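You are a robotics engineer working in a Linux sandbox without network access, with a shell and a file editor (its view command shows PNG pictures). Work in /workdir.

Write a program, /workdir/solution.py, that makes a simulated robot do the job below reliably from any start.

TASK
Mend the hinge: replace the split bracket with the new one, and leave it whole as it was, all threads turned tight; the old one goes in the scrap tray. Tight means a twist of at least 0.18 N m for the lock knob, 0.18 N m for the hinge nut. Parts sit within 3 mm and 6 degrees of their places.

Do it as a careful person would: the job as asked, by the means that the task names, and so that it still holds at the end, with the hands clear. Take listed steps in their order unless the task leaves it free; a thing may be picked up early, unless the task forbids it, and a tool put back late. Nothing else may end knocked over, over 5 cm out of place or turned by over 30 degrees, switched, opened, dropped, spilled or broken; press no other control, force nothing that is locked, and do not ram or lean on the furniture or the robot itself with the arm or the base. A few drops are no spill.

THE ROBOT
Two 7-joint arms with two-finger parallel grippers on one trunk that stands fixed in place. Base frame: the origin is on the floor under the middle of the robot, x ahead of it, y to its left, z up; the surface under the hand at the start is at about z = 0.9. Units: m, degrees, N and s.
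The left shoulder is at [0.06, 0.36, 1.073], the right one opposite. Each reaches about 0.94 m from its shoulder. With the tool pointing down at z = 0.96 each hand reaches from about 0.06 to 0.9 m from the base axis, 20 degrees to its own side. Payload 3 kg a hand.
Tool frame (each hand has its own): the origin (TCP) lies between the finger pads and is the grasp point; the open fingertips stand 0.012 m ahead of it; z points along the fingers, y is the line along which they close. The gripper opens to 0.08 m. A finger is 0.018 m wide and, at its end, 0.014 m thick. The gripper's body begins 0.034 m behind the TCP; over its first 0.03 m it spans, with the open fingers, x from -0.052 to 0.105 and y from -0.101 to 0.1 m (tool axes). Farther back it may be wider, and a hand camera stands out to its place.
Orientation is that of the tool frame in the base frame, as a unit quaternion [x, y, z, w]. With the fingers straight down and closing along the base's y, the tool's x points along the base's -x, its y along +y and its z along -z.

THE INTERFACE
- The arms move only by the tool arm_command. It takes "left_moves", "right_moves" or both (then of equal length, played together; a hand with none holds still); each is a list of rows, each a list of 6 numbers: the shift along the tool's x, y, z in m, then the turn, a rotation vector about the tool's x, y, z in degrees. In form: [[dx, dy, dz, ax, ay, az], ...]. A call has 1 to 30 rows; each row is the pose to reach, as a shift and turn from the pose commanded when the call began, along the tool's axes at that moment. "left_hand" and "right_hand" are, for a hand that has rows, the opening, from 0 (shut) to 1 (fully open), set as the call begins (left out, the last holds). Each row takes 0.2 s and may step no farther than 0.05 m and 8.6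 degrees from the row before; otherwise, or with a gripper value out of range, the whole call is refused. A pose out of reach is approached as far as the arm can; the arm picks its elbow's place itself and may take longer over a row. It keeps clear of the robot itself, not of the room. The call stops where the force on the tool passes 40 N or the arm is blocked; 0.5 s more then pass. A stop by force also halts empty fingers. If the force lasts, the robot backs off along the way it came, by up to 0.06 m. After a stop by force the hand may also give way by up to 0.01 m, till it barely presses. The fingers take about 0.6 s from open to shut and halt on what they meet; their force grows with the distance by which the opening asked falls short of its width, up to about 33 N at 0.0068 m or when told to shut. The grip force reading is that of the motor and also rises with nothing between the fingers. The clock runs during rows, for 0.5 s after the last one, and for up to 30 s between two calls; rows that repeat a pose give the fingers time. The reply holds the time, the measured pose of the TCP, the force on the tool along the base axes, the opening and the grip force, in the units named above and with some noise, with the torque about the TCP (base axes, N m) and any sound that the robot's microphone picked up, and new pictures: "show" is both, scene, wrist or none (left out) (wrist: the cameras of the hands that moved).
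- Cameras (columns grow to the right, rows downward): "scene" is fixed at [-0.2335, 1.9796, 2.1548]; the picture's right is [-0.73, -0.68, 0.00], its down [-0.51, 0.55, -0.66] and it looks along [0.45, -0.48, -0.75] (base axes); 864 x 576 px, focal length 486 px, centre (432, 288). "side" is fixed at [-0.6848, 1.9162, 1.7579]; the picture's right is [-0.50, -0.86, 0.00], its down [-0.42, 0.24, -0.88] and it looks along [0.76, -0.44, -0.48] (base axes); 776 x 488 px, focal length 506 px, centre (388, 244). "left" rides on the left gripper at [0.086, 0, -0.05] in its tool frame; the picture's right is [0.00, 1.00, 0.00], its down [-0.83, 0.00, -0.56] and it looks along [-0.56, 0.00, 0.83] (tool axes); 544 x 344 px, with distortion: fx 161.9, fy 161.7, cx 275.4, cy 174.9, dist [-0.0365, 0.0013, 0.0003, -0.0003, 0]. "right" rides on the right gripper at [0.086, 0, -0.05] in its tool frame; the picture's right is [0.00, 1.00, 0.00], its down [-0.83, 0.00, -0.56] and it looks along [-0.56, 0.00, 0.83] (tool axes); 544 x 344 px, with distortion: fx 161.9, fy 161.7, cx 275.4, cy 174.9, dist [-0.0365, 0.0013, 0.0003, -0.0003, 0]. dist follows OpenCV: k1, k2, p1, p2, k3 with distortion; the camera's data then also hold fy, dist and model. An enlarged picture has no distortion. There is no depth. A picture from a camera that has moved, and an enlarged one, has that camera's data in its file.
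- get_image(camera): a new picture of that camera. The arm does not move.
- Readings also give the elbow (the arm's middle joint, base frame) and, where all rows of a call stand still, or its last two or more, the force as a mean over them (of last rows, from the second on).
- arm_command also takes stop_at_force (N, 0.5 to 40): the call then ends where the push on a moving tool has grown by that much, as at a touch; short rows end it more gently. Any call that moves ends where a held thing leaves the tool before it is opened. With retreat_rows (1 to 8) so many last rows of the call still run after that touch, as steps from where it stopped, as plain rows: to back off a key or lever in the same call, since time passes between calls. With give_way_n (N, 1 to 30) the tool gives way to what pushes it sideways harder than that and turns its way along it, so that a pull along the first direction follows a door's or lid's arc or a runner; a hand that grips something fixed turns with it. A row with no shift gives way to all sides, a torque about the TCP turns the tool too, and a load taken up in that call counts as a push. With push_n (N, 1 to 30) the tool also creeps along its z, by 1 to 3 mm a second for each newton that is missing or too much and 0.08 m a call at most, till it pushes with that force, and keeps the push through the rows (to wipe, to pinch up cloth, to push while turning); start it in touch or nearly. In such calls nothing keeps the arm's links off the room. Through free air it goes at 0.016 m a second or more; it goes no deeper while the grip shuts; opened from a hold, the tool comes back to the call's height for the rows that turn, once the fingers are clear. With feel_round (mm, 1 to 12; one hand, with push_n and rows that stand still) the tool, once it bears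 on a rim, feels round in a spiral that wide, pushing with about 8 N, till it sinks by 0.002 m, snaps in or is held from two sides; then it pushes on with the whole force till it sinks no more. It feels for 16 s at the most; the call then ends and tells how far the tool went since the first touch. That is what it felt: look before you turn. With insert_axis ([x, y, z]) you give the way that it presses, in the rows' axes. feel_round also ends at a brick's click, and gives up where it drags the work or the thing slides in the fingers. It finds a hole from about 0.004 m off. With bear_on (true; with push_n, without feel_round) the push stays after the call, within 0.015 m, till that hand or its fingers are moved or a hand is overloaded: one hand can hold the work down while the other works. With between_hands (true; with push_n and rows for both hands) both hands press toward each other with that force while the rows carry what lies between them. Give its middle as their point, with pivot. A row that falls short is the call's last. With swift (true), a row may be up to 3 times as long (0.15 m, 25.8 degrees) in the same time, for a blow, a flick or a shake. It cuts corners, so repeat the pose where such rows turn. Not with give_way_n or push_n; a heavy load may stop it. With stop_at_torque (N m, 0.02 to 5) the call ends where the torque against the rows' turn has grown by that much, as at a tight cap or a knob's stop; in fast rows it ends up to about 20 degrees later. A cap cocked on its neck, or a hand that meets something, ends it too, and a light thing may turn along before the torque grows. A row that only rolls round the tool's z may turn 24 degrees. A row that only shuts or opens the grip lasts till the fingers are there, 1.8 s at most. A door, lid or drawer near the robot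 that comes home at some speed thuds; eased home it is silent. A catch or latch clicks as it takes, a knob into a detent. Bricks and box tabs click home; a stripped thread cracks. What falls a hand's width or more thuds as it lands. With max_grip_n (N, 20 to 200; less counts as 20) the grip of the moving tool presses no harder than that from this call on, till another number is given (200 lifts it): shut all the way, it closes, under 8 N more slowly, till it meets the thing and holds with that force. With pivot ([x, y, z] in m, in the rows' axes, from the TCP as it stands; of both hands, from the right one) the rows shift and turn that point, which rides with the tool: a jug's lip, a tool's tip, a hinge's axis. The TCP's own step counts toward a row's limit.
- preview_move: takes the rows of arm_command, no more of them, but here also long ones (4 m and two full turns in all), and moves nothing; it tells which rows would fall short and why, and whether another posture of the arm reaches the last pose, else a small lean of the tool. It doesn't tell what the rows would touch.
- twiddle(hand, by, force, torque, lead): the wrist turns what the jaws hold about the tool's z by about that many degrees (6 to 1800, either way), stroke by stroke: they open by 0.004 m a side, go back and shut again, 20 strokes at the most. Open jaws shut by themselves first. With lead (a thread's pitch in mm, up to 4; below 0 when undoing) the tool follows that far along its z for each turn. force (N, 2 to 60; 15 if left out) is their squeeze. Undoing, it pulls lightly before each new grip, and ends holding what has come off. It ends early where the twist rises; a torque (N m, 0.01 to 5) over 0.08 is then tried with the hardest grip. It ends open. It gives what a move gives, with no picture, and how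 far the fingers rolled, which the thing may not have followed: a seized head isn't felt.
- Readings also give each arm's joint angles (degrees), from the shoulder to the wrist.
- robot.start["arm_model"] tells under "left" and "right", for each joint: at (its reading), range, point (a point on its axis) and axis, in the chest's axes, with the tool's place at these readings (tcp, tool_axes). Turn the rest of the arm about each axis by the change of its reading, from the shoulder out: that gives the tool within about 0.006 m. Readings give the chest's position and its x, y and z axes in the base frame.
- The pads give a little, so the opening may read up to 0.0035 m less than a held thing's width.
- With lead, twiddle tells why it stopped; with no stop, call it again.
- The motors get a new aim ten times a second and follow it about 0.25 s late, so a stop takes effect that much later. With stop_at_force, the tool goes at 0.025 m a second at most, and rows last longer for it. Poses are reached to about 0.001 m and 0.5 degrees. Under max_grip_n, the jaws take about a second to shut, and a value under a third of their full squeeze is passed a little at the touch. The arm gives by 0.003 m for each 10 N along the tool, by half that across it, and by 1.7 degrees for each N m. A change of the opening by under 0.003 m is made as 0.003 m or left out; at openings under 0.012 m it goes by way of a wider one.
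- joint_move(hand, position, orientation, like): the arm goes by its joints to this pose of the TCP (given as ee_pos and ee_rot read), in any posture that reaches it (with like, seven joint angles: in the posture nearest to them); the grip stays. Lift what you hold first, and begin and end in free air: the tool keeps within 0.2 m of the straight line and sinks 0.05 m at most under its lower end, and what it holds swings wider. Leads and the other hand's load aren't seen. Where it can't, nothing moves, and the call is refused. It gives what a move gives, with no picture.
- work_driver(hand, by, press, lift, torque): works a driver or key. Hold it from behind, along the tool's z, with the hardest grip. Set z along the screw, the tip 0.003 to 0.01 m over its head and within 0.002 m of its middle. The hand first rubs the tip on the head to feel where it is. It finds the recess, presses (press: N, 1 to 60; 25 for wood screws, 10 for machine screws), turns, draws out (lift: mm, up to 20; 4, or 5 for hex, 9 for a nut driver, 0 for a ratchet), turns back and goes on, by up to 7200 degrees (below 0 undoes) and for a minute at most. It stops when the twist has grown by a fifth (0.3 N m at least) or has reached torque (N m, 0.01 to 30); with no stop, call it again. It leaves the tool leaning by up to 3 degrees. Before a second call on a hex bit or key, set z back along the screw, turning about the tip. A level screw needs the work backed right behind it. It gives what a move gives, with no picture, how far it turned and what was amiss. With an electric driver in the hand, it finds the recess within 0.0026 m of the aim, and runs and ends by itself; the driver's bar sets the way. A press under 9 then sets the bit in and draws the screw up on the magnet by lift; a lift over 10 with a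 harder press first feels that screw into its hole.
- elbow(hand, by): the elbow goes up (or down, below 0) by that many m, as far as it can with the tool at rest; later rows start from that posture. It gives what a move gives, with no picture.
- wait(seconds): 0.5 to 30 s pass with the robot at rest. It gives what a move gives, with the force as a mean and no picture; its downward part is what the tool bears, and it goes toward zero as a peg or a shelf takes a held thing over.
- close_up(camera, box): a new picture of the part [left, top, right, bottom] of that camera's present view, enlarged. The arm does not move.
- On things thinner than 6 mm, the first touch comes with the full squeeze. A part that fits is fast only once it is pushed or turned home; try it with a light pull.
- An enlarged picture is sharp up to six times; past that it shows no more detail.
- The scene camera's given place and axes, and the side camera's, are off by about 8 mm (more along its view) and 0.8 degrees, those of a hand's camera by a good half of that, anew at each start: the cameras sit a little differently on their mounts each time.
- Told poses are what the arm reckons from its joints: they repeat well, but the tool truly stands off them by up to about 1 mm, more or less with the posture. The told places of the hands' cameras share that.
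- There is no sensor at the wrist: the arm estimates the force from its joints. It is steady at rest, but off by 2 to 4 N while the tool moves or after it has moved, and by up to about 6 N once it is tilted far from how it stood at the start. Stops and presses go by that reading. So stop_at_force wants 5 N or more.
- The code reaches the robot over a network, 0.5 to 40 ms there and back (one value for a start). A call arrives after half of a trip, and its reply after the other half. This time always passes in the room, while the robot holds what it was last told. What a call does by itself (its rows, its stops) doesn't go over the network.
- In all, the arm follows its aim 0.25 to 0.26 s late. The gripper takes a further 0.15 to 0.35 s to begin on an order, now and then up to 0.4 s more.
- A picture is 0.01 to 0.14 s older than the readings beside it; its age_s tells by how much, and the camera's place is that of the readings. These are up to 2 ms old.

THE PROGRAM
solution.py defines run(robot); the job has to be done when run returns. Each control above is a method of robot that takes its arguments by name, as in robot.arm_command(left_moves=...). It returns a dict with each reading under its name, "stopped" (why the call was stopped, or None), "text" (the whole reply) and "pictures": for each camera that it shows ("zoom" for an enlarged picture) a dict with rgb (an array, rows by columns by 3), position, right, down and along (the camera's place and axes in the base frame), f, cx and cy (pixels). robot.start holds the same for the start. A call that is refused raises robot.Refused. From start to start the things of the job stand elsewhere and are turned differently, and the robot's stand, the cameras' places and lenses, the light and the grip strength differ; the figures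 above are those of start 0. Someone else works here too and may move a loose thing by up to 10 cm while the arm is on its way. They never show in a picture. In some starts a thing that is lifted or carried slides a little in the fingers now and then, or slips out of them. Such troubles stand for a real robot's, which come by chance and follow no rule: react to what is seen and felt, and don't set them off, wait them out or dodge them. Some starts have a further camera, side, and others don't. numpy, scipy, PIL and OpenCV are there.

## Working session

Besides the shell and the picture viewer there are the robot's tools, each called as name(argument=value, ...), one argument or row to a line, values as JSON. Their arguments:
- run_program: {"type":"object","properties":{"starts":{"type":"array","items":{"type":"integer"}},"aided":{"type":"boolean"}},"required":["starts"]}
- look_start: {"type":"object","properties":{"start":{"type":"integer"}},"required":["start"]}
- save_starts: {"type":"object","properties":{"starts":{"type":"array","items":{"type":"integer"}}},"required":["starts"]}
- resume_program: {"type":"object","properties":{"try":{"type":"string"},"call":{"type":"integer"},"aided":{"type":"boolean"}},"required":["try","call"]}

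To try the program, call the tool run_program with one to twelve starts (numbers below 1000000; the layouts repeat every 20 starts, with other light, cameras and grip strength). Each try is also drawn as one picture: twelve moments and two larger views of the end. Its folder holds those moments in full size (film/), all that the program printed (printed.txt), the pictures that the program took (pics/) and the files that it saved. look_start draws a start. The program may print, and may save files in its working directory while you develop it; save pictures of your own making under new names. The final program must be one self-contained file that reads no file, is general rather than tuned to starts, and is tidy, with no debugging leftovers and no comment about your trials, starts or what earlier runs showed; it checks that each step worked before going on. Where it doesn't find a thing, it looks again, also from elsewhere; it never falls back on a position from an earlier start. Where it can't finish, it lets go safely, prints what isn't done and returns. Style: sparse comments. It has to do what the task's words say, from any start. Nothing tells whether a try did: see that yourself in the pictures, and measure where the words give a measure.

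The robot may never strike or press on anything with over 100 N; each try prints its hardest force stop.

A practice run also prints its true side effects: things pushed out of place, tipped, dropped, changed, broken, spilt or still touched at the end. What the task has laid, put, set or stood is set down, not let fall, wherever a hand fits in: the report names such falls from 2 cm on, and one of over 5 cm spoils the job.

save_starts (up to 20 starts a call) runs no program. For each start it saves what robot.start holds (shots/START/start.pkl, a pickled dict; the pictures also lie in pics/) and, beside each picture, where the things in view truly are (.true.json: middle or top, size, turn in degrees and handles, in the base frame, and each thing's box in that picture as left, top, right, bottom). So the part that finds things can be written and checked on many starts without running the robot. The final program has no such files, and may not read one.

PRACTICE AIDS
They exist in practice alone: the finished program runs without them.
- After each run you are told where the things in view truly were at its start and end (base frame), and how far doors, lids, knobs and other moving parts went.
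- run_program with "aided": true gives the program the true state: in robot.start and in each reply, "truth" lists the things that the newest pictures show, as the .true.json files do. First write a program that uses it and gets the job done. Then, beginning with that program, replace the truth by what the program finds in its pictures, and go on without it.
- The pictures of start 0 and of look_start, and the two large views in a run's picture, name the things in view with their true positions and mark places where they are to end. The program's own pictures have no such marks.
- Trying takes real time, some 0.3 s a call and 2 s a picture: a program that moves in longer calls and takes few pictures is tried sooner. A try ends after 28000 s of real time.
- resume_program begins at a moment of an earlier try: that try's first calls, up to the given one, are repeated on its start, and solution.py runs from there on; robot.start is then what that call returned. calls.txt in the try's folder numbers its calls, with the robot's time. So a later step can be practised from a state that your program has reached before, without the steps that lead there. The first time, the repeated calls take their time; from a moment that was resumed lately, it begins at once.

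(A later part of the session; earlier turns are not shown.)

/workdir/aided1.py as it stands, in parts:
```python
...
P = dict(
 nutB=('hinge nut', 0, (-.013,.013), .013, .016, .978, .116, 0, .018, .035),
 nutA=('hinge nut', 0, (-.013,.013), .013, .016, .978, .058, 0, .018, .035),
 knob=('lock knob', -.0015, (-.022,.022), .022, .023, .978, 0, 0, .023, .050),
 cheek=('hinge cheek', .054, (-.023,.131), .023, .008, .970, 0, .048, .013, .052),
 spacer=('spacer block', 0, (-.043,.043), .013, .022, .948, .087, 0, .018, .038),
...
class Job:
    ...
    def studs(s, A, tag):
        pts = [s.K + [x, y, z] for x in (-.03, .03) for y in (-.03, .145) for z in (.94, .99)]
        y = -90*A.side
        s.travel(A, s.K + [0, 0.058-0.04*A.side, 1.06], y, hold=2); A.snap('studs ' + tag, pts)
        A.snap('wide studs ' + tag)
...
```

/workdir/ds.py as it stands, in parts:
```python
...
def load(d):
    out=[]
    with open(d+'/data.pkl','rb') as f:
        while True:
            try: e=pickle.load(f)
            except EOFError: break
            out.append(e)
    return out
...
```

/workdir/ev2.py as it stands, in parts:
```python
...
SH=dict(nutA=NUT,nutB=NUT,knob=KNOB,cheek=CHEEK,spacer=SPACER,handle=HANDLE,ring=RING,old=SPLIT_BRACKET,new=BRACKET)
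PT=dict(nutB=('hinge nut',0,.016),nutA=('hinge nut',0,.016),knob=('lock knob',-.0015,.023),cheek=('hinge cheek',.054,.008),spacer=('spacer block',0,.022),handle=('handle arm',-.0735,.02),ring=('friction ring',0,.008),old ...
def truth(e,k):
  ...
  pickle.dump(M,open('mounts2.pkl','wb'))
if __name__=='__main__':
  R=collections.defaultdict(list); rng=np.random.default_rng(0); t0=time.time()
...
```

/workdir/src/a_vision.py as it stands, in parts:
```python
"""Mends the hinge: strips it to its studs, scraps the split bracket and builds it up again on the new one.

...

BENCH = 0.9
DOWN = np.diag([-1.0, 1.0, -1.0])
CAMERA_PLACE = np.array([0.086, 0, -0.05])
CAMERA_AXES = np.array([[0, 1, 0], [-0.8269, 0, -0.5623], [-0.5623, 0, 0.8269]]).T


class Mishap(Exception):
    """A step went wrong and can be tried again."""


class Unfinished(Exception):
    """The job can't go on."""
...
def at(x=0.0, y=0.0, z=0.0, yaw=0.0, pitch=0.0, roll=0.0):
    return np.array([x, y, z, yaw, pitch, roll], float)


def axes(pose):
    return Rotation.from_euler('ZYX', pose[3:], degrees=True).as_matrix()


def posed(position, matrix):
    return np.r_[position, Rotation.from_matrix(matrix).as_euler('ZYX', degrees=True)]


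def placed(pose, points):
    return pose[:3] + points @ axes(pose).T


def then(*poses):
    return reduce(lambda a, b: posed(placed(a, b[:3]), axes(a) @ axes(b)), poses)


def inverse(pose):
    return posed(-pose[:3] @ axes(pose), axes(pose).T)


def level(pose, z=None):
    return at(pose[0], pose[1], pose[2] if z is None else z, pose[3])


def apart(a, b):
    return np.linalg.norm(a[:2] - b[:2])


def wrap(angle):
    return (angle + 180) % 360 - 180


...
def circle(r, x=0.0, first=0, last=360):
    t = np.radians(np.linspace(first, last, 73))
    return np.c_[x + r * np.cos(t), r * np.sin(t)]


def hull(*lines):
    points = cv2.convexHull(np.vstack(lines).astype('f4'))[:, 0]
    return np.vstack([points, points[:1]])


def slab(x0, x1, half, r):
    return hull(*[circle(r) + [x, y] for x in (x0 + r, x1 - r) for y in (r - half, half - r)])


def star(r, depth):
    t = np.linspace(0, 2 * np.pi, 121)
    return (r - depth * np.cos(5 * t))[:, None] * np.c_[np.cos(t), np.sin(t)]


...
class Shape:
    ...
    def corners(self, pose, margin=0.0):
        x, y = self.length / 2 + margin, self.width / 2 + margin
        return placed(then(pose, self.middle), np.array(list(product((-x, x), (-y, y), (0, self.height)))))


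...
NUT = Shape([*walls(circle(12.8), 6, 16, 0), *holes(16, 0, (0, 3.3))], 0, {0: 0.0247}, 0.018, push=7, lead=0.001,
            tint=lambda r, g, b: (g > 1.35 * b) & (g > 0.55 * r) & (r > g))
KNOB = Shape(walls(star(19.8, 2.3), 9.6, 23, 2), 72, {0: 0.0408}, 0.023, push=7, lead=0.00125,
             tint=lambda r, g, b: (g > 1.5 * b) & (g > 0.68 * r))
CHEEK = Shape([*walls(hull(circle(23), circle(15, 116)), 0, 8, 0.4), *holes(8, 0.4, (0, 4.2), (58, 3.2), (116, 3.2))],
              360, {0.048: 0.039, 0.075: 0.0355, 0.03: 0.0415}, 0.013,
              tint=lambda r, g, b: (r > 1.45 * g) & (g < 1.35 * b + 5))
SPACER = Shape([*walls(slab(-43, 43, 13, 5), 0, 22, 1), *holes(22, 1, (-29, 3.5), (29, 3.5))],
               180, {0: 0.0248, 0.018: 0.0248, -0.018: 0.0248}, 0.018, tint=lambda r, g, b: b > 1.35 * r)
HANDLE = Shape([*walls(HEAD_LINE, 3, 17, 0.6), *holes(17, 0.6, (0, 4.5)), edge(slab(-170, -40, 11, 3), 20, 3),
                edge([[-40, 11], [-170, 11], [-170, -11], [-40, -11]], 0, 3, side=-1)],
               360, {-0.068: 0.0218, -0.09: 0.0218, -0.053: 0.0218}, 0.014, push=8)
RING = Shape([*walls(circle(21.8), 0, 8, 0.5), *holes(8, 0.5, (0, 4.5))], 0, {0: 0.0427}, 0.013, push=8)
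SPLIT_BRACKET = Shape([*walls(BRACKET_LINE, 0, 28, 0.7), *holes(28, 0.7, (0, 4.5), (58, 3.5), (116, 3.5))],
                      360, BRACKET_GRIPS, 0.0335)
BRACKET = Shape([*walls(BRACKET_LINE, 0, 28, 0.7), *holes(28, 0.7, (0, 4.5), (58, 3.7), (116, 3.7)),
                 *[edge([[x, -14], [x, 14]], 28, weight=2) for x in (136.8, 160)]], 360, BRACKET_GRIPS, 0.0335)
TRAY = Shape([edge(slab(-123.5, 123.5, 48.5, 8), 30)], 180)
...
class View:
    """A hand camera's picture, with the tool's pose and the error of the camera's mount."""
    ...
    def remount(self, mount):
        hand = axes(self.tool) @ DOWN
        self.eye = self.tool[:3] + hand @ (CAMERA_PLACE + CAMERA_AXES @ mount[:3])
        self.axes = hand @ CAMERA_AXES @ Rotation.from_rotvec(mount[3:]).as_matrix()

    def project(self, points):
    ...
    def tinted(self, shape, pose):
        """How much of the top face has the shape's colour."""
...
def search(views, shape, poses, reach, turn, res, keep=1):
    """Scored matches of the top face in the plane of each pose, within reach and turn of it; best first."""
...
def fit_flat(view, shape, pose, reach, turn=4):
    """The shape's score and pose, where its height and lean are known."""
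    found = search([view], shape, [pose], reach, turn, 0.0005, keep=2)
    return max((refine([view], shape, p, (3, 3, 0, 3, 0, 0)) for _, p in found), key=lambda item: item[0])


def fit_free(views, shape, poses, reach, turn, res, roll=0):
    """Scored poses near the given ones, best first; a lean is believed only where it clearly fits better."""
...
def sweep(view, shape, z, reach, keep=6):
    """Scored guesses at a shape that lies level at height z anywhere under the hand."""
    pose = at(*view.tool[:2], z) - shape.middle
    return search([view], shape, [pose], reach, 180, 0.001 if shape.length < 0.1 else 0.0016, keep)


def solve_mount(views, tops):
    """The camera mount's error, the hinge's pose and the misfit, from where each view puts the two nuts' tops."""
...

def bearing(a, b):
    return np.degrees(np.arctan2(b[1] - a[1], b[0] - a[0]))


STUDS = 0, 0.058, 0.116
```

```bash
cd /workdir/src && python3 - <<'E'
s=open('a_vision.py').read()
s=s.replace('''

def bearing(a, b):
    return np.degrees(np.arctan2(b[1] - a[1], b[0] - a[0]))


STUDS = 0, 0.058, 0.116
''','')
s=s.replace('''def wrap(angle):''','''def bearing(a, b):
    return np.degrees(np.arctan2(b[1] - a[1], b[0] - a[0]))


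def wrap(angle):''')
s=s.replace('''BENCH = 0.9
''','''BENCH = 0.9
TRAVEL = BENCH + 0.16
STUDS = 0, 0.058, 0.116
STUD_TOP = 0.086
NUT_SEAT = 0.078
THREAD = 0.006
STROKE = 252
TIGHT = 0.26
MATCH = 0.5
''')
open('a_vision.py','w').write(s)
E
cat > b_arm.py <<'E'


# Keeping clear: a box is [x, y, z, yaw, half length, half width], with z its top or, if it hangs, its underside

STAND = [at(0.03, 0, 0.01, 0, 0.175, 0.036), at(0.079, 0, 0.02, 0, 0.106, 0.027), at(-0.121, 0, 0.065, 0, 0.009, 0.022),
         at(0.1945, 0, 0.046, 0, 0.0085, 0.03), at(0.228, 0, 0.044, 0, 0.025, 0.014),
         *[at(x, 0, STUD_TOP, 0, 0.004, 0.004) for x in STUDS]]
TRAY_WALLS = [box for side in (-1, 1) for box in (at(0, 0.047 * side, 0.03, 0, 0.124, 0.002),
                                                  at(0.122 * side, 0, 0.03, 0, 0.002, 0.049))]


def hand_boxes(opening):
    fingers = [at(0, side * (opening / 2 + half), z, 0, 0.01, half)
               for side in (-1, 1) for z, half in ((-0.012, 0.007), (0.01, 0.016))]
    return fingers + [at(0.009, 0, 0.034, 0, 0.043, 0.101), at(-0.07, 0, 0.034, 0, 0.035, 0.03)]


def part_box(shape, pose, side):
    return at(*then(pose, shape.middle)[:2], side(shape.corners(pose)[:, 2]), pose[3], shape.length / 2, shape.width / 2)


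def boxes_at(pose, boxes):
    boxes = np.array(boxes)
    return list(np.c_[placed(level(pose), boxes[:, :3]), boxes[:, 3] + pose[3], boxes[:, 4:]])


def room(hanging, standing):
    """The least gap between hanging boxes and the standing ones that reach up to them."""
    a, b = np.array(hanging).T[:, :, None], np.array(standing).T[:, None]
    cos, sin = np.abs(np.cos(np.radians(a[3] - b[3]))), np.abs(np.sin(np.radians(a[3] - b[3])))
    gaps = []
    for one, other in ((a, b), (b, a)):
        offset = (b[0] - a[0] + 1j * (b[1] - a[1])) * np.exp(-1j * np.radians(one[3]))
        gaps += [np.abs(offset.real) - one[4] - other[4] * cos - other[5] * sin,
                 np.abs(offset.imag) - one[5] - other[4] * sin - other[5] * cos]
    return np.where(a[2] < b[2], np.max(gaps, 0), 1).min()


# Moving

@dataclass(eq=False)
class Part:
    name: str
    shape: Shape
    seat: np.ndarray = None  # on the hinge
    spot: np.ndarray = None  # where to lay it aside, in the hinge's frame with y toward the robot
    pose: np.ndarray = None
    lost: bool = False
    opening: float = 0.05


class Arm:
    def __init__(self, robot, name, side):
        self.robot, self.name, self.side = robot, name, side
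        self.shoulder = np.array([0.06, 0.36 * side])
        self.mount, self.hinge = np.zeros(6), None
        self.load = self.hold = None
        self.read(robot.start)
        self.aim = self.pose.copy()
        self.first_view = View(robot.start['pictures'][name], self.pose, self.mount)

    def read(self, reply):
        hand = Rotation.from_quat(reply[self.name + '_ee_rot']).as_matrix()
        self.pose = self.unwound(posed(reply[self.name + '_ee_pos'], hand @ DOWN))
        self.width = reply[self.name + '_grip_width']
        self.moment = reply[self.name + '_moment'][2]

    def easy_yaw(self, pose):
        """The yaw there with the wrist in the middle of its range."""
        return bearing(self.shoulder, pose) - 45 * self.side

    def unwound(self, pose):
        return pose + at(yaw=wrap(pose[3] - self.easy_yaw(pose)) + self.easy_yaw(pose) - pose[3])

    def spare_reach(self, pose):
        return 0.088 + np.sqrt(0.715 ** 2 - (pose[2] - 0.863) ** 2) - apart(pose, self.shoulder)

    def in_reach(self, pose):
        inward = (self.shoulder - pose[:2]) / apart(pose, self.shoulder)
        return pose + at(*inward * max(0.02 - self.spare_reach(pose), 0))

    def send(self, rows, end, opening=None, **options):
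        """Plays rows that lead to the pose end; False where a touch or twist that was asked for stopped them."""
        if opening is not None:
            options[self.name + '_hand'] = min(opening / 0.08, 1.0)
        try:
            reply = self.robot.arm_command(**{self.name + '_moves': np.array(rows, float).tolist()}, **options)
        except self.robot.Refused as refusal:
            raise Mishap(f'refused: {refusal}')
        self.read(reply)
        stopped, short = reply['stopped'] or '', 'out of reach' in reply['text']
        if "row's line" in stopped:
            way = end - self.aim
            self.aim = self.aim + way * np.clip((self.pose - self.aim)[:3] @ way[:3] / (way[:3] @ way[:3] + 1e-12), 0, 1)
        else:
            self.aim = self.pose.copy() if stopped or short else end.copy()
        if self.load and ('left the tool' in stopped or self.width < min(self.load.shape.grips.values()) - 0.012):
            self.load.pose, self.load.lost = self.load_pose(), True
            self.load = None
            raise Mishap('slipped out of the fingers')
        if short or (stopped and 'asked' not in stopped):
            raise Mishap(stopped or 'out of reach')
        return not stopped

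    def row(self, pose):
        hand = axes(self.aim) @ DOWN
        turn = Rotation.from_matrix(hand.T @ axes(pose) @ DOWN).as_rotvec(degrees=True)
        return np.r_[(pose - self.aim)[:3] @ hand, turn]

    def follow(self, path, **options):
        while path:
            count = sum(abs(pose[3] - self.aim[3]) < 165 for pose in path[:30])
            if not self.send([self.row(pose) for pose in path[:count]], path[count - 1], **options):
                return False
            path = path[count:]
        return True

    def go(self, pose, settle=0, step=0.045, **options):
        way = self.unwound(pose) - self.aim
        swift = not self.load and abs(way[3]) > 30
        steps = np.linalg.norm(way[:3]) / (0.02 if self.load else step), np.linalg.norm(way[3:]) / (18 if swift else 8)
        count = max(int(np.ceil(max(steps))), 1)
        path = [self.aim + way * min(i / count, 1) for i in range(1, count + settle + 1)]
        return self.follow(path, **options, **({'swift': True} if swift else {}))

    def go_exactly(self, pose, **options):
        self.go(pose, settle=2, **options)
        for _ in range(2):
            miss = self.unwound(pose) - self.pose
            if np.linalg.norm(miss[:3]) < 0.0004 and np.linalg.norm(miss[3:]) < 0.25:
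                break
            self.aim = self.pose.copy()
            self.go(pose, settle=1)

    def go_to_height(self, z, **options):
        return self.go(self.aim + at(z=z - self.aim[2]), **options)

    def travel(self, pose):
        if self.aim[2] < TRAVEL - 0.002:
            self.go_to_height(TRAVEL)
        self.go(self.in_reach(pose), settle=2)

    def rest(self):
        pose = at(0.36, 0.52 * self.side, BENCH + 0.3)
        if apart(self.aim, pose) > 0.02:
            self.travel(pose + at(yaw=self.easy_yaw(pose) + 30 * self.side))

    def grip(self, opening):
        self.send([np.zeros(6)], self.aim, opening)

    def stroke(self, position, by, opening, **options):
        """Sets the fingers, then turns the wrist anticlockwise from above while it creeps to the position."""
        end = at(*position, self.aim[3] + by)
        last = np.r_[self.row(end)[:3], 0, 0, -by]
        count = max(int(np.ceil(abs(by) / 24)), 1)
        return self.send([last * i / count for i in range(count + 1)], np.r_[end[:4], self.aim[4:]], opening, **options)

    def pulls_free(self):
        start = self.pose[2]
        self.go_to_height(start + 0.0025)
        return self.pose[2] - start > 0.0013

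    def twist(self, opening):
        """Turns on against a seated thread, lets go and gives the twist that it bore."""
        moments = []
        for _ in range(4):
            self.send([[0, 0, 0, 0, 0, 3]] * 3, self.aim - at(yaw=3))
            moments.append(self.moment)
        self.grip(opening)
        for _ in range(2):
            self.send([np.zeros(6)] * 2, self.aim)
            moments.append(self.moment)
        return np.median(moments[1:4]) - np.mean(moments[4:])

    def see(self, points=None):
        """A picture of the whole view, or enlarged round the points."""
        if points is None:
            reply = self.robot.get_image(camera=self.name)
            return View(reply['pictures'][self.name], self.pose, self.mount)
        whole = View(self.first_view.picture, self.pose, self.mount)
        pixels, size = whole.project(points), np.array(whole.rgb.shape[1::-1])
        low = np.clip(pixels.min(0) - 8, 0, size - 44)
        high = np.clip(pixels.max(0) + 8, low + 44, size)
        reply = self.robot.close_up(camera=self.name, box=[int(n) for n in (*low, *high)])
        return View(reply['pictures']['zoom'], self.pose, self.mount)

    def load_pose(self):
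        return then(self.pose, self.hold)

    def tool_for(self, goal):
        return self.unwound(then(goal, inverse(self.hold)))

    def check_hold(self):
        """Measures how the load sits in the fingers; False where it can't be made out."""
        shape, pose = self.load.shape, self.load_pose()
        view = self.see(shape.corners(pose, 0.01))
        pivot = at(*inverse(self.hold)[:3])
        for leans in ((0,), (-14, -7, 7, 14)):
            poses = [then(pose, pivot, at(z=z, pitch=lean), -pivot)
                     for lean in leans for z in np.arange(-0.006, 0.005, 0.002)]
            score, found = fit_free([view], shape, poses, 0.01, 3, 0.0005)[0]
            hold = then(inverse(self.pose), found)
            if score > MATCH + 0.05 and abs(hold[4]) < 18:
                self.hold = hold
                return True
        return False
E
cat > c_job.py <<'E'


# The job

NUDGES = [at(), at(), at(0.0015), at(-0.0015), at(y=0.0015), at(y=-0.0015), at(yaw=0.8), at(yaw=-0.8)]
SHIFTS = sorted(((np.hypot(x, y) / 0.05 + extra, at(x, y), yaw)
                 for x in np.arange(-0.4, 0.41, 0.02) for y in np.arange(-0.26, 0.1, 0.02)
                 for yaw, extra in ((0, 0), (180, 0.1), (90, 1), (270, 1))), key=lambda item: item[0])
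TOO_HARD = 8


class Job:
    def __init__(self, robot):
        self.arms = Arm(robot, 'right', -1), Arm(robot, 'left', 1)
        self.arm = self.arms[0]
        self.nuts = [Part(name, NUT, at(x, 0, NUT_SEAT), at(x, 0.09, yaw=-90))
                     for name, x in zip(('inner hinge nut', 'outer hinge nut'), STUDS[1:])]
        self.knob = Part('lock knob', KNOB, at(z=NUT_SEAT), at(-0.07, 0.09, yaw=-90))
        self.cheek = Part('hinge cheek', CHEEK, at(z=0.07), at(0, 0.145))
        self.handle = Part('handle arm', HANDLE, at(z=0.053), at(-0.06, 0.148))
        self.spacer = Part('spacer block', SPACER, at(0.087, 0, 0.048), at(0.2, 0.11, yaw=-90))
        self.ring = Part('friction ring', RING, at(z=0.048), at(-0.005, 0.09, yaw=-90))
        self.old = Part('split bracket', SPLIT_BRACKET, at(z=0.02), at(0, -0.09))
        self.new = Part('new bracket', BRACKET, at(z=0.02), at(0, -0.09))
        self.tray = Part('scrap tray', TRAY)
        self.stack = [self.ring, self.spacer, self.handle, self.cheek, self.knob, *self.nuts]
        self.parts = [self.old, self.new, *self.stack]
        self.blocked, self.barred = [], []
        self.steps = [('find the hinge', self.find_hinge, ()),
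                      *[(f'find the {part.name}', self.find, (part,)) for part in (self.new, self.tray)],
                      *[(f'take off the {part.name}', self.move, (part, self.spots, self.lay_aside))
                        for part in (*self.nuts[::-1], self.knob, self.cheek, self.spacer, self.handle, self.ring)],
                      ('scrap the split bracket', self.move, (self.old, self.tray_places, self.scrap)),
                      *[(f'fit the {part.name}', self.move, (part, self.seats, self.fit))
                        for part in (self.new, *self.stack)]]

    def run(self):
        try:
            while self.steps:
                _, step, arguments = self.steps[0]
                self.persist(step, *arguments)
                self.steps.pop(0)
        except Unfinished as reason:
            print(f'Stopped: {reason}. Not done: ' + ', '.join(name for name, *_ in self.steps) + '.')
        else:
            print('The hinge is mended and the split bracket lies in the scrap tray.')
        self.clear_hands()

    def persist(self, step, *arguments):
        trouble = None
        for _ in range(9):
            try:
                self.free_hand()
                return step(*arguments)
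            except Mishap as mishap:
                trouble = mishap
        raise Unfinished(trouble)

    def free_hand(self):
        arm = self.arm
        if arm.load:
            self.lay_aside(arm.load)
        elif arm.aim[2] < TRAVEL - 0.002 and arm.width < 0.02:
            arm.grip(0.05)

    def clear_hands(self):
        for arm in sorted(self.arms, key=lambda arm: arm is not self.arm):
            try:
                self.persist(arm.rest)
            except Unfinished as reason:
                print(f"The {arm.name} hand isn't clear: {reason}.")

    def use(self, arm):
        for other in self.arms:
            if other is not arm:
                other.rest()
        self.arm = arm
        return arm

    def use_for(self, pose):
        return self.use(max(self.arms, key=lambda arm: min(arm.spare_reach(pose), 0.06) + 0.01 * (arm is self.arm)))

    # Finding things

    def views(self, centre):
        """The pictures from ever farther round the centre."""
        places = [at(x, y) for x in (0.4, 0.55, 0.7) for y in np.arange(-0.6, 0.61, 0.2)]
        for place in [centre] + sorted((p for p in places if apart(p, centre) > 0.08), key=lambda p: apart(p, centre)):
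            pose = at(*place[:2], BENCH + 0.24)
            arm = self.use_for(pose)
            arm.travel(pose + at(yaw=bearing(arm.shoulder, pose)))
            yield arm.see()

    def find_hinge(self):
        for view in chain([arm.first_view for arm in self.arms], self.views(at(0.55))):
            nuts = [pose for score, pose in sweep(view, NUT, BENCH + NUT_SEAT, 0.4) if score > 0.6]
            for near, far in permutations(nuts, 2):
                if abs(apart(near, far) - STUDS[1]) > 0.006:
                    continue
                hinge = at(*(2 * near - far)[:2], BENCH, bearing(near, far))
                if search([view], KNOB, [then(hinge, self.knob.seat)], 0.01, 36, 0.001)[0][0] > 0.5:
                    if all(self.calibrate(arm, hinge) for arm in self.arms):
                        for part in (self.old, *self.stack):
                            part.pose = then(self.arm.hinge, part.seat)
                        return
        raise Unfinished("the hinge wasn't found")

    def calibrate(self, arm, hinge):
        """Sees the two nuts from all round, which tells how the camera sits and where this arm finds the hinge."""
        self.use(arm)
        arm.mount = np.zeros(6)
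        nuts = [then(hinge, nut.seat) for nut in self.nuts]
        centre = level(np.mean(nuts, 0)) + at(z=NUT.height)
        across = wrap(2 * hinge[3] + 180) / 2
        views, tops = [], []
        for turn, back, height, pitch in ((0, 0.04, 0.14, 0), (0, 0, 0.18, 0), (0, 0.12, 0.12, -20), (0, 0.12, 0.095, 0),
                                          (90, 0.05, 0.13, 0), (180, 0.12, 0.095, 0), (180, 0.05, 0.13, 0),
                                          (180, 0, 0.16, 0)):
            camera = then(at(*centre[:3], across - turn * arm.side), at(-back, 0, height, 0, pitch))
            arm.travel(then(camera, at(*DOWN @ -CAMERA_PLACE)))
            view = arm.see(np.vstack([NUT.corners(nut, 0.025) for nut in nuts]))
            fits = [fit_flat(view, NUT, nut, 0.02) for nut in nuts]
            if min(score for score, _ in fits) > MATCH + 0.1:
                views.append(view)
                tops.append([pose[:3] + [0, 0, NUT.height] for _, pose in fits])
        if len(views) < 6:
            return False
        arm.mount, arm.hinge, misfit = solve_mount(views, np.array(tops))
        arm.first_view.remount(arm.mount)
        return misfit < 0.002

    def find(self, part):
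        """Looks where the part last was, or in the first pictures, and then ever farther round."""
        bench = self.arm.hinge[2]
        fits, tried = [(0, None)], []
        if part.pose is None:
            views = chain([[arm.first_view for arm in self.arms]], ([view] for view in self.views(self.arm.hinge)))
        else:
            fits.append(self.examine(part, level(part.pose, max(part.pose[2], bench)), 0.035, 24))
            views = ([view] for view in self.views(then(part.pose, part.shape.middle)))
        enough = MATCH + 0.15
        while max(score for score, _ in fits) < enough:
            group = next(views, None)
            if group is None:
                raise Unfinished(f"the {part.name} wasn't found")
            guesses = [guess for view in group for guess in sweep(view, part.shape, bench, 0.25 + 0.15 * (len(group) > 1))]
            guesses = [pose for score, pose in sorted(guesses, key=lambda item: -item[0]) if score > 0.5]
            fresh = (pose for pose in guesses if self.vacant(part, pose) and all(apart(pose, p) > 0.015 for p in tried))
            for pose in islice(fresh, 3):
                tried.append(pose)
                fits.append(self.examine(part, pose, 0.015, 6))
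                if fits[-1][0] > MATCH + 0.15:
                    break
            enough = MATCH + 0.15 * (len(group) > 1)
        pose = max(fits, key=lambda item: item[0])[1]
        if part.shape.repeat == 180 and part.pose is not None and abs(wrap(pose[3] - part.pose[3])) > 90:
            pose = then(pose, at(yaw=180))
        part.pose, part.lost = pose, False

    def examine(self, part, guess, reach, turn):
        """The part's score and pose near the guess, from two sides and at any height down to the bench."""
        shape = part.shape
        middle = then(guess, shape.middle)
        above = level(middle, TRAVEL + shape.length / 4)
        arm = self.use_for(above)
        bench = arm.hinge[2]
        heights = np.arange(bench, middle[2] + 0.022, 0.004)
        points = np.vstack([shape.corners(level(guess, z), reach) for z in heights[[0, -1]]])
        views = []
        for side in (-45, 45):
            arm.travel(at(*above[:3], arm.easy_yaw(above) + side))
            views.append(arm.see(points))
        leans = (0, -8, 8, -16, 16) if shape.length > 0.08 and part is not self.tray else (0,)
        poses = [then(level(middle, z), at(pitch=lean), -shape.middle) for z in heights for lean in leans]
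        for score, pose in fit_free(views, shape, poses, reach, turn if shape.length > 0.08 else 36, 0.001, roll=5):
            if abs(pose[2] - bench) < 0.003 and np.abs(pose[4:]).max() < 3:
                pose = level(pose, bench)
            if self.vacant(part, pose) and max(view.tinted(shape, pose) for view in views) > 0.4:
                return score, pose
        return 0, None

    def vacant(self, part, pose):
        """Whether no other part is known to show its top there."""
        box = part_box(part.shape, pose, max)
        others = [other for other in self.parts if other is not part and other.pose is not None]
        return not any(apart(other.pose, pose) < 0.012 and abs(other.pose[2] + other.shape.height - box[2]) < 0.004
                       for other in others)

    # Planning

    def obstacles(self, part):
        return (boxes_at(self.arm.hinge, STAND) + boxes_at(self.tray.pose, TRAY_WALLS)
                + [part_box(other.shape, other.pose, max) for other in self.parts if other is not part])

    def strain(self, arm, tool, opening, obstacles):
        """How awkward it is for the arm to have its open hand there."""
        reach, wrist = arm.spare_reach(level(tool, TRAVEL)), abs(wrap(tool[3] - arm.easy_yaw(tool)))
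        if reach < -0.01 or wrist > 160:
            return 10 * TOO_HARD
        gap = room(boxes_at(tool, hand_boxes(opening)), obstacles)
        blocked = sum(apart(tool, pose) < 0.012 and abs(wrap(tool[3] - pose[3])) < 20 for pose in self.blocked)
        return (30 * max(0.07 - reach, 0) + wrist / 400 + max(wrist - 135, 0) / 20
                + min(600 * max(0.007 - gap, 0), TOO_HARD - 50 * gap) + 4 * blocked)

    def best_goal(self, arm, part, hold, opening, goals, obstacles):
        best = np.inf, None
        for cost, goal in goals:
            if cost >= best[0]:
                break
            cost += self.strain(arm, then(goal, inverse(hold)), opening, obstacles)
            best = min(best, (cost, goal), key=lambda item: item[0])
        return best

    def choose_goal(self, part, goals):
        arm = self.arm
        cost, goal = self.best_goal(arm, part, arm.hold, part.opening, goals(arm, part), self.obstacles(part))
        if cost > 9 * TOO_HARD:
            raise Mishap(f'no place for the {part.name}')
        return goal

    def choose_grip(self, part, goals):
        """The arm, the place along the part and the tool's turn against it, and whether that grip suits the goal."""
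        shape, obstacles = part.shape, self.obstacles(part)
        step = np.gcd(shape.repeat, 180) if shape.repeat else 15
        options = []
        for arm in self.arms:
            places = list(islice(goals(arm, part), 12))
            for (rank, (along, width)), turn in product(enumerate(shape.grips.items()), range(0, 360, step)):
                tool = level(then(part.pose, at(along, 0, shape.rise, turn)))
                if self.on_stud(part) and abs(wrap(tool[3] - arm.easy_yaw(tool) + STROKE / 2)) > step / 2 + 0.1:
                    continue
                hold = inverse(at(along, 0, shape.rise, turn if step == 180 else 0))
                here = self.strain(arm, tool, width + 0.012, obstacles)
                there = self.best_goal(arm, part, hold, width + 0.012, places, obstacles)[0]
                hole_hidden = along < -0.04 and turn == 0 and goals == self.seats
                cost = here + min(there, TOO_HARD) + 0.5 * rank + 0.6 * (arm is not self.arm) + 2.5 * hole_hidden
                options.append((cost, arm, along, turn, there < TOO_HARD))
        cost, *grip = min(options, key=lambda item: item[0])
        if cost > 9 * TOO_HARD:
            raise Unfinished(f'the {part.name} lies out of reach')
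        return grip

    def on_stud(self, part):
        seat = then(self.arm.hinge, part.seat)
        return part.shape.lead > 0 and apart(part.pose, seat) < 0.005 and abs(part.pose[2] - seat[2]) < 0.012

    def spots(self, arm, part):
        """Free places on the bench beside the stand, with their costs, nearest to the part's own spot first."""
        shape, obstacles = part.shape, self.obstacles(part) + self.barred
        front = np.sign(inverse(arm.hinge)[1])
        for cost, shift, turn in SHIFTS:
            spot = then(part.spot + shift, shape.middle, at(yaw=turn), -shape.middle)
            x, y, _ = shape.corners(spot).T
            if x.min() > -0.26 and x.max() < 0.42 and y.min() > -0.135 and y.max() < 0.175:
                pose = then(arm.hinge, spot * [1, front, 1, front, 1, 1])
                outside_tray = np.abs(then(inverse(self.tray.pose), pose)[:2]) > [TRAY.length / 2, TRAY.width / 2]
                if outside_tray.any() and room([part_box(shape, pose, min)], obstacles) > 0.01:
                    yield cost, pose

    def tray_places(self, arm, part):
        return [(0, then(self.tray.pose, at(z=0.004, yaw=turn), -part.shape.middle)) for turn in (0, 180)]

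    def seats(self, arm, part):
        turns = range(0, 360, 30) if part.shape.repeat < 180 else [0]
        return [(0, then(arm.hinge, part.seat, at(yaw=turn))) for turn in turns]

    # Handling

    def move(self, part, goals, deliver):
        for _ in range(2):
            if part.lost:
                self.find(part)
            arm, along, turn, suits = self.choose_grip(part, goals)
            self.use(arm)
            self.take(part, along, turn)
            if suits or goals == self.spots:
                return deliver(part)
            self.lay_aside(part)
        raise Mishap(f'no good grip on the {part.name}')

    def sight(self, part, reach, turn=4):
        """Sees the part where it is believed to be; None, and the part counts as lost, where it isn't there."""
        view = self.arm.see(part.shape.corners(part.pose, reach + 0.004))
        score, pose = fit_flat(view, part.shape, part.pose, reach, turn)
        part.lost = score < MATCH - 0.05 or apart(pose, part.pose) > reach
        return None if part.lost else pose

    def take(self, part, along, turn):
        arm, shape = self.arm, part.shape
        width, threaded = shape.grips[along], self.on_stud(part)
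        part.opening = width + 0.012
        if shape.repeat < 180:
            extra = 180 * bool(shape.repeat and turn % shape.repeat)
            part.pose, turn = then(part.pose, at(yaw=turn + extra)), extra
        grip = at(along, 0, shape.rise, turn)
        arm.travel(level(then(part.pose, grip), TRAVEL))
        for reach in (0.012, 0.005):
            pose = self.sight(part, reach)
            if pose is None:
                raise Mishap(f"the {part.name} isn't where it was")
            part.pose = pose
            tool = level(then(pose, grip))
            if reach > 0.01:
                over = max(part_box(shape, pose, max)[2] + 0.025, arm.hinge[2] + 0.045)
                arm.go_exactly(level(tool, over), opening=part.opening, step=0.02)
        self.note_seat(part)
        arm.go(tool + at(z=arm.aim[2] - tool[2]))
        for _ in range(2):
            if arm.go(tool, stop_at_force=8) or arm.pose[2] < tool[2] + 0.002:
                break
        else:
            self.blocked.append(tool)
            part.lost = True
            raise Mishap(f'the fingers met something at the {part.name}')
        if threaded:
            self.unscrew(part)
        else:
            arm.grip(0)
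        if abs(arm.width - width) > 0.004:
            arm.grip(part.opening)
            part.lost = True
            raise Mishap(f'the fingers missed the {part.name}')
        arm.load, arm.hold = part, inverse(grip) if threaded else then(inverse(tool), pose)
        self.lift(part)
        if not arm.check_hold():
            raise Mishap(f'the {part.name} hangs askew')

    def note_seat(self, part):
        """Refines where this arm finds the hinge, from a part that sits on its studs."""
        arm = self.arm
        miss = part.pose - then(arm.hinge, part.seat)
        if np.linalg.norm(miss[:3]) < 0.003 and part is not self.handle:
            middle = at(part.seat[0]) + part.shape.middle
            turn = wrap(miss[3]) if part.shape.length > 0.1 else 0
            shift = (then(part.pose, part.shape.middle) - then(arm.hinge, middle)) * [1, 1, 0, 0, 0, 0]
            arm.hinge = then(then(arm.hinge, middle) + 0.35 * (shift + at(yaw=turn)), -middle)

    def unscrew(self, part):
        arm, climb = self.arm, part.shape.lead * STROKE / 360
        position = arm.aim[:3].copy()
        risen = part.pose[2] - then(arm.hinge, part.seat)[2]
        for _ in range(16):
            position[2] += climb * (risen < THREAD + 0.001)
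            risen += climb
            arm.stroke(position, STROKE, 0)
            if arm.width < 0.02 or risen > THREAD - 0.001 and arm.pulls_free():
                return
            arm.stroke(position, -STROKE, part.opening)
        part.lost = True
        raise Mishap(f"the {part.name} doesn't come off")

    def clear_height(self, part):
        return max(box[2] for box in self.obstacles(part)) + 0.008

    def lift(self, part):
        """Draws the load straight up: off the studs, or a little off the bench."""
        arm = self.arm
        pose = arm.load_pose()
        low = part.shape.corners(pose)[:, 2].min()
        rise = self.clear_height(part) - low if low > arm.hinge[2] + 0.015 else 0.035
        top = arm.aim[2] + max(rise, 0.002)
        for force in (15, 15, 20, 25):
            if arm.go_to_height(top, settle=1, stop_at_force=force):
                return
            arm.go(np.r_[arm.pose[:2], arm.pose[2] - 0.001, arm.aim[3:]])
        self.let_go(part)
        part.lost = True
        raise Mishap(f'the {part.name} is stuck')

    def bring(self, part, goal, height):
        """Carries the load level over everything, to this height over the goal."""
        arm, clear = self.arm, self.clear_height(part)
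        here = then(arm.aim, arm.hold)
        if apart(here, goal) > 0.01 or abs(arm.tool_for(goal)[3] - arm.aim[3]) > 5:
            if here[2] < clear - 0.001:
                arm.go(arm.tool_for(level(here, clear)))
            arm.go(arm.tool_for(level(goal, clear)))
        arm.go(arm.tool_for(level(goal, height)), settle=2)

    def line_up(self, part, goal, height):
        self.bring(part, goal, height)
        if not self.arm.check_hold():
            raise Mishap(f'the {part.name} hangs askew')
        self.arm.go_exactly(self.arm.tool_for(level(goal, height)))

    def press(self, goal, force):
        """Lowers the load till it bears, going along where it is led aside; gives its height over the goal."""
        arm = self.arm
        tool = arm.tool_for(goal)
        for _ in range(5):
            before = arm.pose[2]
            arm.go(tool - at(z=0.004), stop_at_force=force)
            if arm.pose[2] < tool[2] + 0.0015 or arm.pose[2] > before - 0.0005:
                break
            tool[:2] = arm.pose[:2]
            arm.go(np.r_[tool[:2], arm.aim[2:]])
        gap = arm.pose[2] - tool[2]
        if arm.aim[2] < arm.pose[2] - 0.0006:
            arm.go_to_height(arm.pose[2])
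        return gap

    def let_go(self, part):
        arm = self.arm
        part.pose, arm.load = arm.load_pose(), None
        arm.grip(part.opening)
        self.back_off(part)

    def back_off(self, part):
        self.arm.go_to_height(max(part_box(part.shape, part.pose, max)[2] + 0.03, self.arm.aim[2] + 0.02), settle=2)

    def lay_aside(self, part):
        arm = self.arm
        for _ in range(5):
            spot = self.choose_goal(part, self.spots)
            self.bring(part, spot, spot[2] + 0.035)
            seen = arm.check_hold()
            arm.go(arm.tool_for(spot + at(z=0.035)))
            if -0.003 < self.press(spot, 7) < (0.006 if seen else 0.03):
                self.let_go(part)
                return self.confirm(part, spot)
            self.barred.append(part_box(part.shape, spot, max))
        raise Mishap(f'no room for the {part.name}')

    def confirm(self, part, goal, reach=0.008, turn=4):
        """Finds out where a part that was let go at the goal has come to rest."""
        part.pose = goal
        pose = self.sight(part, reach, turn)
        if pose is None:
            self.persist(self.find, part)
        else:
            part.pose = pose

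    def scrap(self, part):
        arm = self.arm
        for _ in range(4):
            goal = self.choose_goal(part, self.tray_places)
            self.bring(part, goal, self.clear_height(part) + 0.02)
            score, tray = search([arm.see()], TRAY, [self.tray.pose], 0.12, 45, 0.0016)[0]
            if score < 0.5:
                self.tray.lost = True
                self.lay_aside(part)
                self.find(self.tray)
                raise Mishap("the scrap tray wasn't where it was")
            if apart(tray, self.tray.pose) < 0.006 and abs(wrap(tray[3] - self.tray.pose[3])) < 3:
                break
            self.tray.pose = tray
        self.line_up(part, goal, goal[2] + 0.035)
        if self.press(goal, 7) > 0.006:
            raise Mishap(f"the {part.name} doesn't reach the tray's floor")
        self.let_go(part)
        self.confirm(part, goal)
        if (np.abs(placed(inverse(self.tray.pose), part.shape.corners(part.pose))) > [0.124, 0.049, 0.04]).any():
            raise Mishap(f"the {part.name} isn't in the tray")

    def fit(self, part):
        arm, shape = self.arm, part.shape
        seat = self.choose_goal(part, self.seats)
        if shape.lead:
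            self.tighten(part, self.start_thread(part, seat))
        else:
            for nudge in NUDGES:
                self.line_up(part, then(seat, nudge), arm.hinge[2] + STUD_TOP + 0.005)
                if self.press(then(seat, nudge), shape.push) < 0.007:
                    break
                self.lift(part)
            else:
                raise Mishap(f"the {part.name} doesn't go onto its studs")
            self.let_go(part)
        self.confirm(part, seat, 0.0025, 36 if shape.lead else 4)
        miss = then(inverse(then(self.arm.hinge, part.seat)), part.pose)
        if np.linalg.norm(miss[:3]) > 0.003 or np.abs(miss[3 + (shape.repeat < 180):]).max() > 3:
            raise Mishap(f"the {part.name} isn't seated")
        self.note_seat(part)

    def start_thread(self, part, seat):
        """Turns the fastener onto its stud till it holds against a pull; gives where it went on."""
        arm, lead = self.arm, part.shape.lead
        for nudge in NUDGES[:6]:
            goal = at(*then(seat, nudge)[:2], seat[2] + THREAD, arm.easy_yaw(seat) + STROKE / 2 + arm.hold[3])
            self.line_up(part, goal, arm.hinge[2] + STUD_TOP + 0.005)
            gap = self.press(goal, part.shape.push)
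            if gap < 0.003:
                start = level(then(arm.aim, arm.hold), goal[2] + gap - 0.001)
                turns = np.linspace(0, STROKE, 33)[1:]
                arm.follow([arm.tool_for(start - at(z=lead * turn / 360, yaw=turn)) for turn in turns])
                if not arm.pulls_free():
                    part.pose, arm.load = level(start, goal[2]), None
                    return start
            self.lift(part)
        raise Mishap(f"the {part.name} doesn't take the thread")

    def tighten(self, part, start):
        arm, shape = self.arm, part.shape
        home = at(*start[:2], arm.hinge[2] + part.seat[2] + shape.rise)[:3]
        left = THREAD - shape.lead * STROKE / 360
        part.lost = True
        for _ in range(18):
            back = 36 * round((arm.easy_yaw(home) + STROKE / 2 - arm.aim[3]) / 36)
            arm.stroke(home + [0, 0, max(left, 0)], back, part.opening)
            yaw, end = arm.aim[3], max(left - shape.lead * STROKE / 360, 0)
            free = arm.stroke(home + [0, 0, end], -STROKE, 0, stop_at_torque=0.35)
            left -= shape.lead * (yaw - arm.aim[3]) / 360
            if arm.width < 0.02:
                break
            if (not free or left < -0.0005) and arm.twist(part.opening) > TIGHT:
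                return self.back_off(part)
        arm.grip(part.opening)
        raise Mishap(f"the {part.name} doesn't come tight")


def run(robot):
    Job(robot).run()
E
cat a_vision.py b_arm.py c_job.py > ../main.py && cd .. && python3 -c "import main" && wc main.py && awk 'length>120' main.py | wc -l
```

```text
 1074  6128 50674 main.py
4
```

```bash
cd /workdir && cat > mock.py <<'E'
"""A crude stand-in for the robot, to catch logic errors."""
import sys,glob,json,pickle,time,importlib
import numpy as np, cv2
from scipy.spatial.transform import Rotation
import main as m
from main import at,then,inverse,axes,placed,posed,DOWN,apart,wrap,level,circle,slab,hull,star
class Refused(Exception): pass
GEO=dict(nut=[(circle(12.8),6,16,(215,160,50),[(0,3.3)])],knob=[(star(19.8,2.3),9.6,23,(230,200,30),[])],
 cheek=[(hull(circle(23),circle(15,116)),0,8,(210,50,50),[(0,4.2),(58,3.2),(116,3.2)])],spacer=[(slab(-43,43,13,5),0,22,(30,60,140),[(-29,3.5),(29,3.5)])],
 handle=[(m.HEAD_LINE,3,17,(90,90,95),[(0,4.5)]),(slab(-170,-40,11,3),0,20,(200,200,200),[])],ring=[(circle(21.8),0,8,(230,230,220),[(0,4.5)])],
 old=[(m.BRACKET_LINE,0,28,(25,25,30),[(0,4.5),(58,3.5),(116,3.5)])],new=[(m.BRACKET_LINE,0,28,(30,30,35),[(0,4.5),(58,3.7),(116,3.7)])],
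 tray=[(slab(-123.5,123.5,48.5,8),29.9,30,(130,140,150),[])])
SH=dict(nutA=m.NUT,nutB=m.NUT,knob=m.KNOB,cheek=m.CHEEK,spacer=m.SPACER,handle=m.HANDLE,ring=m.RING,old=m.SPLIT_BRACKET,new=m.BRACKET,tray=m.TRAY)
SEAT=dict(nutA=at(.058,0,.078),nutB=at(.116,0,.078),knob=at(z=.078),cheek=at(z=.07),spacer=at(.087,0,.048),handle=at(z=.053),ring=at(z=.048),old=at(z=.02),new=at(z=.02))
class Robot:
    Refused=Refused
    def __init__(s,st,trouble=0):
        s.rng=np.random.default_rng(st); s.trouble=trouble; T={}
        for f in glob.glob(f'shots/{st%20}/pics/*.true.json'):
            for t in json.load(open(f))['things']: T[t['name']]=t
        d=pickle.load(open(f'shots/{st%20}/start.pkl','rb')); s.lens={k:v for k,v in d['pictures']['left'].items() if k!='rgb'}
        sp=T['spacer block']['centre']; s.H=at(sp[0],sp[1]-.087,.9,90)
        s.P={k:then(s.H,v) for k,v in SEAT.items()}
        b=T['bracket']; s.P['new']=then(at(*b['centre'][:2],.9,b['yaw']+180),at(-.077)); s.P['tray']=s.H+at(-.065,-.35)
        s.depth=dict(nutA=.006,nutB=.006,knob=.006)
        s.A={a:dict(p=np.array(d[a+'_ee_pos']),R=DOWN.copy(),w=.08,held=None,M=0,mount=np.r_[s.rng.normal(0,.003,3),s.rng.normal(0,.005,3)]) for a in ('left','right')}
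        for a in s.A.values(): a['cp']=a['p'].copy()
        s.t=0; s.n=0; s.pics=0; s.ev=[]; s.start=s.reply(); s.start['pictures']={a:s.render(a,dict(s.lens),(544,344)) for a in s.A}
    def reply(s,stopped=None,text=''):
        o=dict(stopped=stopped,text=text,time_s=s.t)
        for n,a in s.A.items():
            o[n+'_ee_pos']=a['p']+s.rng.normal(0,1e-4,3); o[n+'_ee_rot']=Rotation.from_matrix(a['R']).as_quat(); o[n+'_grip_width']=a['w']; o[n+'_moment']=[0,0,a['M']+s.rng.normal(0,.05)]; o[n+'_force']=[0,0,0]
        return o
    def tool(s,a): return posed(a['p'],a['R']@DOWN)
    def render(s,n,lens,size):
        a=s.A[n]; lens['rgb']=np.zeros((8,8,3)); v=m.View(lens,s.tool(a),a['mount']); im=np.full((size[1],size[0],3),(70,60,50),'u1'); L=[]
        for k,p in s.P.items():
            for g in GEO[k.rstrip('AB')]: L.append((0 if k=='tray' else p[2]+g[2]/1000,k,p,g))
        for _,k,p,(line,z0,z1,col,hs) in sorted(L,key=lambda x:x[0]):
            if ((then(p,SH[k].middle)[:3]-v.eye)@v.axes[:,2])<.05: continue
            line=np.array(line,float); line=np.vstack([np.linspace(x,y,max(2,int(np.linalg.norm(x-y)/8))) for x,y in zip(line,np.roll(line,-1,0))])
            pr=lambda l,z:np.clip(v.project(placed(p,np.c_[l,np.full(len(l),z)]/1000))*16,-3e4,3e4).astype('i4')
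            lo,hi=pr(line,z0),pr(line,z1)
            for i in range(len(lo)): cv2.fillPoly(im,[np.array([lo[i-1],lo[i],hi[i],hi[i-1]])],[c*.55 for c in col],cv2.LINE_AA,4)
            cv2.fillPoly(im,[hi],col,cv2.LINE_AA,4)
            for x,r in hs: cv2.fillPoly(im,[pr(circle(r,x),z1)],(100,90,80) if k in('old','new') else (10,10,10),cv2.LINE_AA,4)
            if k=='new':
                for x in (136.8,160): cv2.polylines(im,[pr(np.array([[x,-14],[x,14]]),28)],False,(90,90,90),1,cv2.LINE_AA,4)
        lens['rgb']=np.clip(im+s.rng.normal(0,2,im.shape),0,255).astype('u1'); s.pics+=1; s.last=lens['rgb']; return lens
    def get_image(s,camera): return dict(s.reply(),pictures={camera:s.render(camera,dict(s.lens),(544,344))})
    def close_up(s,camera,box):
        l,t,r,b=box; assert 0<=l<r<=544 and 0<=t<b<=344,box
        z=min(544/(r-l),346/(b-t)); L=s.lens; cx,cy=(l+r)/2,(t+b)/2
        return dict(s.reply(),pictures=dict(zoom=s.render(camera,dict(f=L['f']*z,cx=272+(L['cx']-cx)*z,cy=173+(L['cy']-cy)*z),(544,346))))
    def floor(s,k,p):
        q=then(inverse(s.H),p)
        if k in SEAT:
            e=then(inverse(SEAT[k]),q)
            if np.linalg.norm(e[:2])<.002 and (SH[k].repeat<180 or abs(wrap(e[3]*360/SH[k].repeat))<3): return .9+SEAT[k][2]+(.006 if k in s.depth else 0)
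            if np.linalg.norm(e[:2])<.012: return .986
        e=then(inverse(s.P['tray']),p,SH[k].middle)
        return .904 if abs(e[0])<.12 and abs(e[1])<.045 else .9
    def drop(s,a):
        k=a['held'][0]; a['held']=None
        if s.depth.get(k,0)>0: return
        z=s.floor(k,s.P[k])
        if z==.986: s.P[k][0]-=.05; z=.9
        if s.P[k][2]-z>.004: s.ev.append('fall %s %.3f'%(k,s.P[k][2]-z))
        s.P[k]=level(s.P[k],z)
    def arm_command(s,**kw):
        n='left' if 'left_moves' in kw else 'right'; a=s.A[n]; rows=np.array(kw[n+'_moves']); s.n+=1
        if not 1<=len(rows)<=30: raise Refused('rows %d'%len(rows))
        d=np.diff(np.vstack([np.zeros(6),rows]),axis=0); sw=3 if kw.get('swift') else 1
        for r in d:
            if np.linalg.norm(r[:3])>.05*sw or np.linalg.norm(r[3:])>(24.001 if np.abs(r[3:5]).max()<1e-9 and np.linalg.norm(r[:3])<.0005 else 8.6*sw): s.ev.append('REFUSED %s'%r); raise Refused('step')
        if n+'_hand' in kw:
            w=kw[n+'_hand']*.08
            if w>0:
                if a['held']: s.drop(a)
                a['w']=w; a['M']=0
            elif not a['held']:
                a['w']=0
                for k,p in sorted(s.P.items(),key=lambda x:-x[1][2]):
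                    e=then(inverse(p),s.tool(a))
                    if k!='tray' and abs(e[0]-SH[k].middle[0])<SH[k].length/2 and abs(e[1])<.006 and abs(e[2]-SH[k].rise)<.005:
                        a['held']=k,inverse(e); g=SH[k].grips; a['w']=g[min(g,key=lambda x:abs(x-e[0]))]; break
        p0,R0=a['cp'].copy(),a['R'].copy(); prev=np.zeros(6); s.t+=.5
        for i,r in enumerate(rows):
            sub=max(1,int(np.linalg.norm((r-prev)[:3])/.002)); s.t+=max(.2,np.linalg.norm((r-prev)[:3])/.025*('stop_at_force' in kw))
            for u in range(1,sub+1):
                q=prev+(r-prev)*u/sub; a['cp']=p0+R0@q[:3]; a['p']=a['cp'].copy(); a['R']=R0@Rotation.from_rotvec(q[3:],degrees=True).as_matrix(); turn=(r-prev)[5]/sub
                sh=np.array([.06,.36 if n=='left' else -.36])
                if np.linalg.norm(a['p'][:2]-sh)>.09+np.sqrt(.715**2-(a['p'][2]-.863)**2): s.ev.append('REACH'); a['cp']=a['p']=p0; return s.reply(None,'out of reach')
                if not a['held']: continue
                k,h=a['held']; p=then(s.tool(a),h); z=s.floor(k,p)
                if k in s.depth and (s.depth[k]>0 or (turn>0 and abs(p[2]-z)<.002 and .98<z<.985)):
                    s.depth[k]+=turn/360*SH[k].lead; a['M']=0
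                    if s.depth[k]>.006:
                        s.depth[k]=.006; a['M']=.5
                        if 'stop_at_torque' in kw: return s.reply('the torque grew by the amount asked')
                    s.P[k]=at(*then(s.H,SEAT[k])[:2],.984-max(s.depth[k],0),p[3]); a['p'][2]+=s.P[k][2]-p[2]; continue
                if p[2]<z and s.P[k][2]>z-.003:
                    a['p'][2]+=z-p[2]; deep=z-p[2]; p[2]=z
                    if deep*3300>kw.get('stop_at_force',40):
                        s.P[k]=p; a['cp']=a['p'].copy(); return s.reply("the force on the tool changed by as much as was asked; the commanded pose now lies on the row's line" if 'stop_at_force' in kw else 'passed its limit')
                moved=np.linalg.norm((p-s.P[k])[:3]); s.P[k]=p
                if s.rng.random()<s.trouble*moved*.5:
                    s.ev.append('SLIP '+k); s.drop(a); a['w']=0; return s.reply('the held thing left the tool')
                if s.rng.random()<s.trouble*moved: a['held']=k,h+at(*s.rng.normal(0,.002,1),0,-s.rng.uniform(0,.002)); s.ev.append('slide '+k)
            prev=r
        if not a['held'] and s.rng.random()<s.trouble*.1:
            for k,p in s.P.items():
                if p[2]==.9 and k!='tray' and apart(then(p,SH[k].middle),a['p'])<.05 and a['p'][2]>.94:
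                    for _ in range(20):
                        q=p+at(*s.rng.uniform(-.07,.07,2),0,s.rng.uniform(-20,20))
                        O=m.boxes_at(s.H,m.STAND)+[m.part_box(SH[j],x,max) for j,x in s.P.items() if j!=k]
                        if m.room([m.part_box(SH[k],q,min)],O)>.015: s.P[k]=q; s.ev.append('MOVE '+k); break
        return s.reply()
if __name__=='__main__':
    for st in map(int,sys.argv[2:]):
        r=Robot(st,float(sys.argv[1])); t0=time.time(); J=m.Job(r); out=[]
        take=J.take; persist=J.persist
        def tk(part,along,turn):
            out.append('%s:%s%s'%(part.name.split()[0][:3],J.arm.name[0].upper(),'' if along==list(part.shape.grips)[0] else along)+("'" if turn==180 else '')); return take(part,along,turn)
        J.take=tk
        init=m.Mishap.__init__
        m.Mishap.__init__=lambda e,*a: (r.ev.append('! '+str(a[0])),Exception.__init__(e,*a))[1]
        J.run()
        bad=[k for k in SEAT if k!='old' and (apart(r.P[k],then(r.H,SEAT[k]))>.003 or abs(r.P[k][2]-.9-SEAT[k][2])>.001)]
        print(st,'t %.0f calls %d pics %d cpu %.0f'%(r.t,r.n,r.pics,time.time()-t0),'BAD %s'%bad if bad else 'ok',' '.join(out),r.ev,flush=True)
E
timeout 550 python3 mock.py 0 0
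```

```text
Stopped: no good grip on the split bracket. Not done: scrap the split bracket, fit the new bracket, fit the friction ring, fit the spacer block, fit the handle arm, fit the hinge cheek, fit the lock knob, fit the inner hinge nut, fit the outer hinge nut.
0 t 619 calls 383 pics 141 cpu 51 BAD ['nutA', 'nutB', 'knob', 'cheek', 'spacer', 'handle', 'ring', 'new'] out:R inn:R loc:R loc:R hin:R spa:R han:R fri:R spl:R spl:R0.05' spl:L0.09 spl:R0.09' spl:R' spl:R0.09' spl:R0.09 spl:R0.09 spl:R0.09 spl:R0.09 spl:R0.09 spl:R0.09 spl:R0.09 ["! the lock knob isn't where it was", "! the split bracket isn't in the tray", "! the split bracket isn't in the tray", "! the split bracket isn't in the tray", "! the split bracket isn't where it was", "! the split bracket isn't in the tray", '! no good grip on the split bracket', '! no good grip on the split bracket', '! no good grip on the split bracket', '! no good grip on the split bracket']
```

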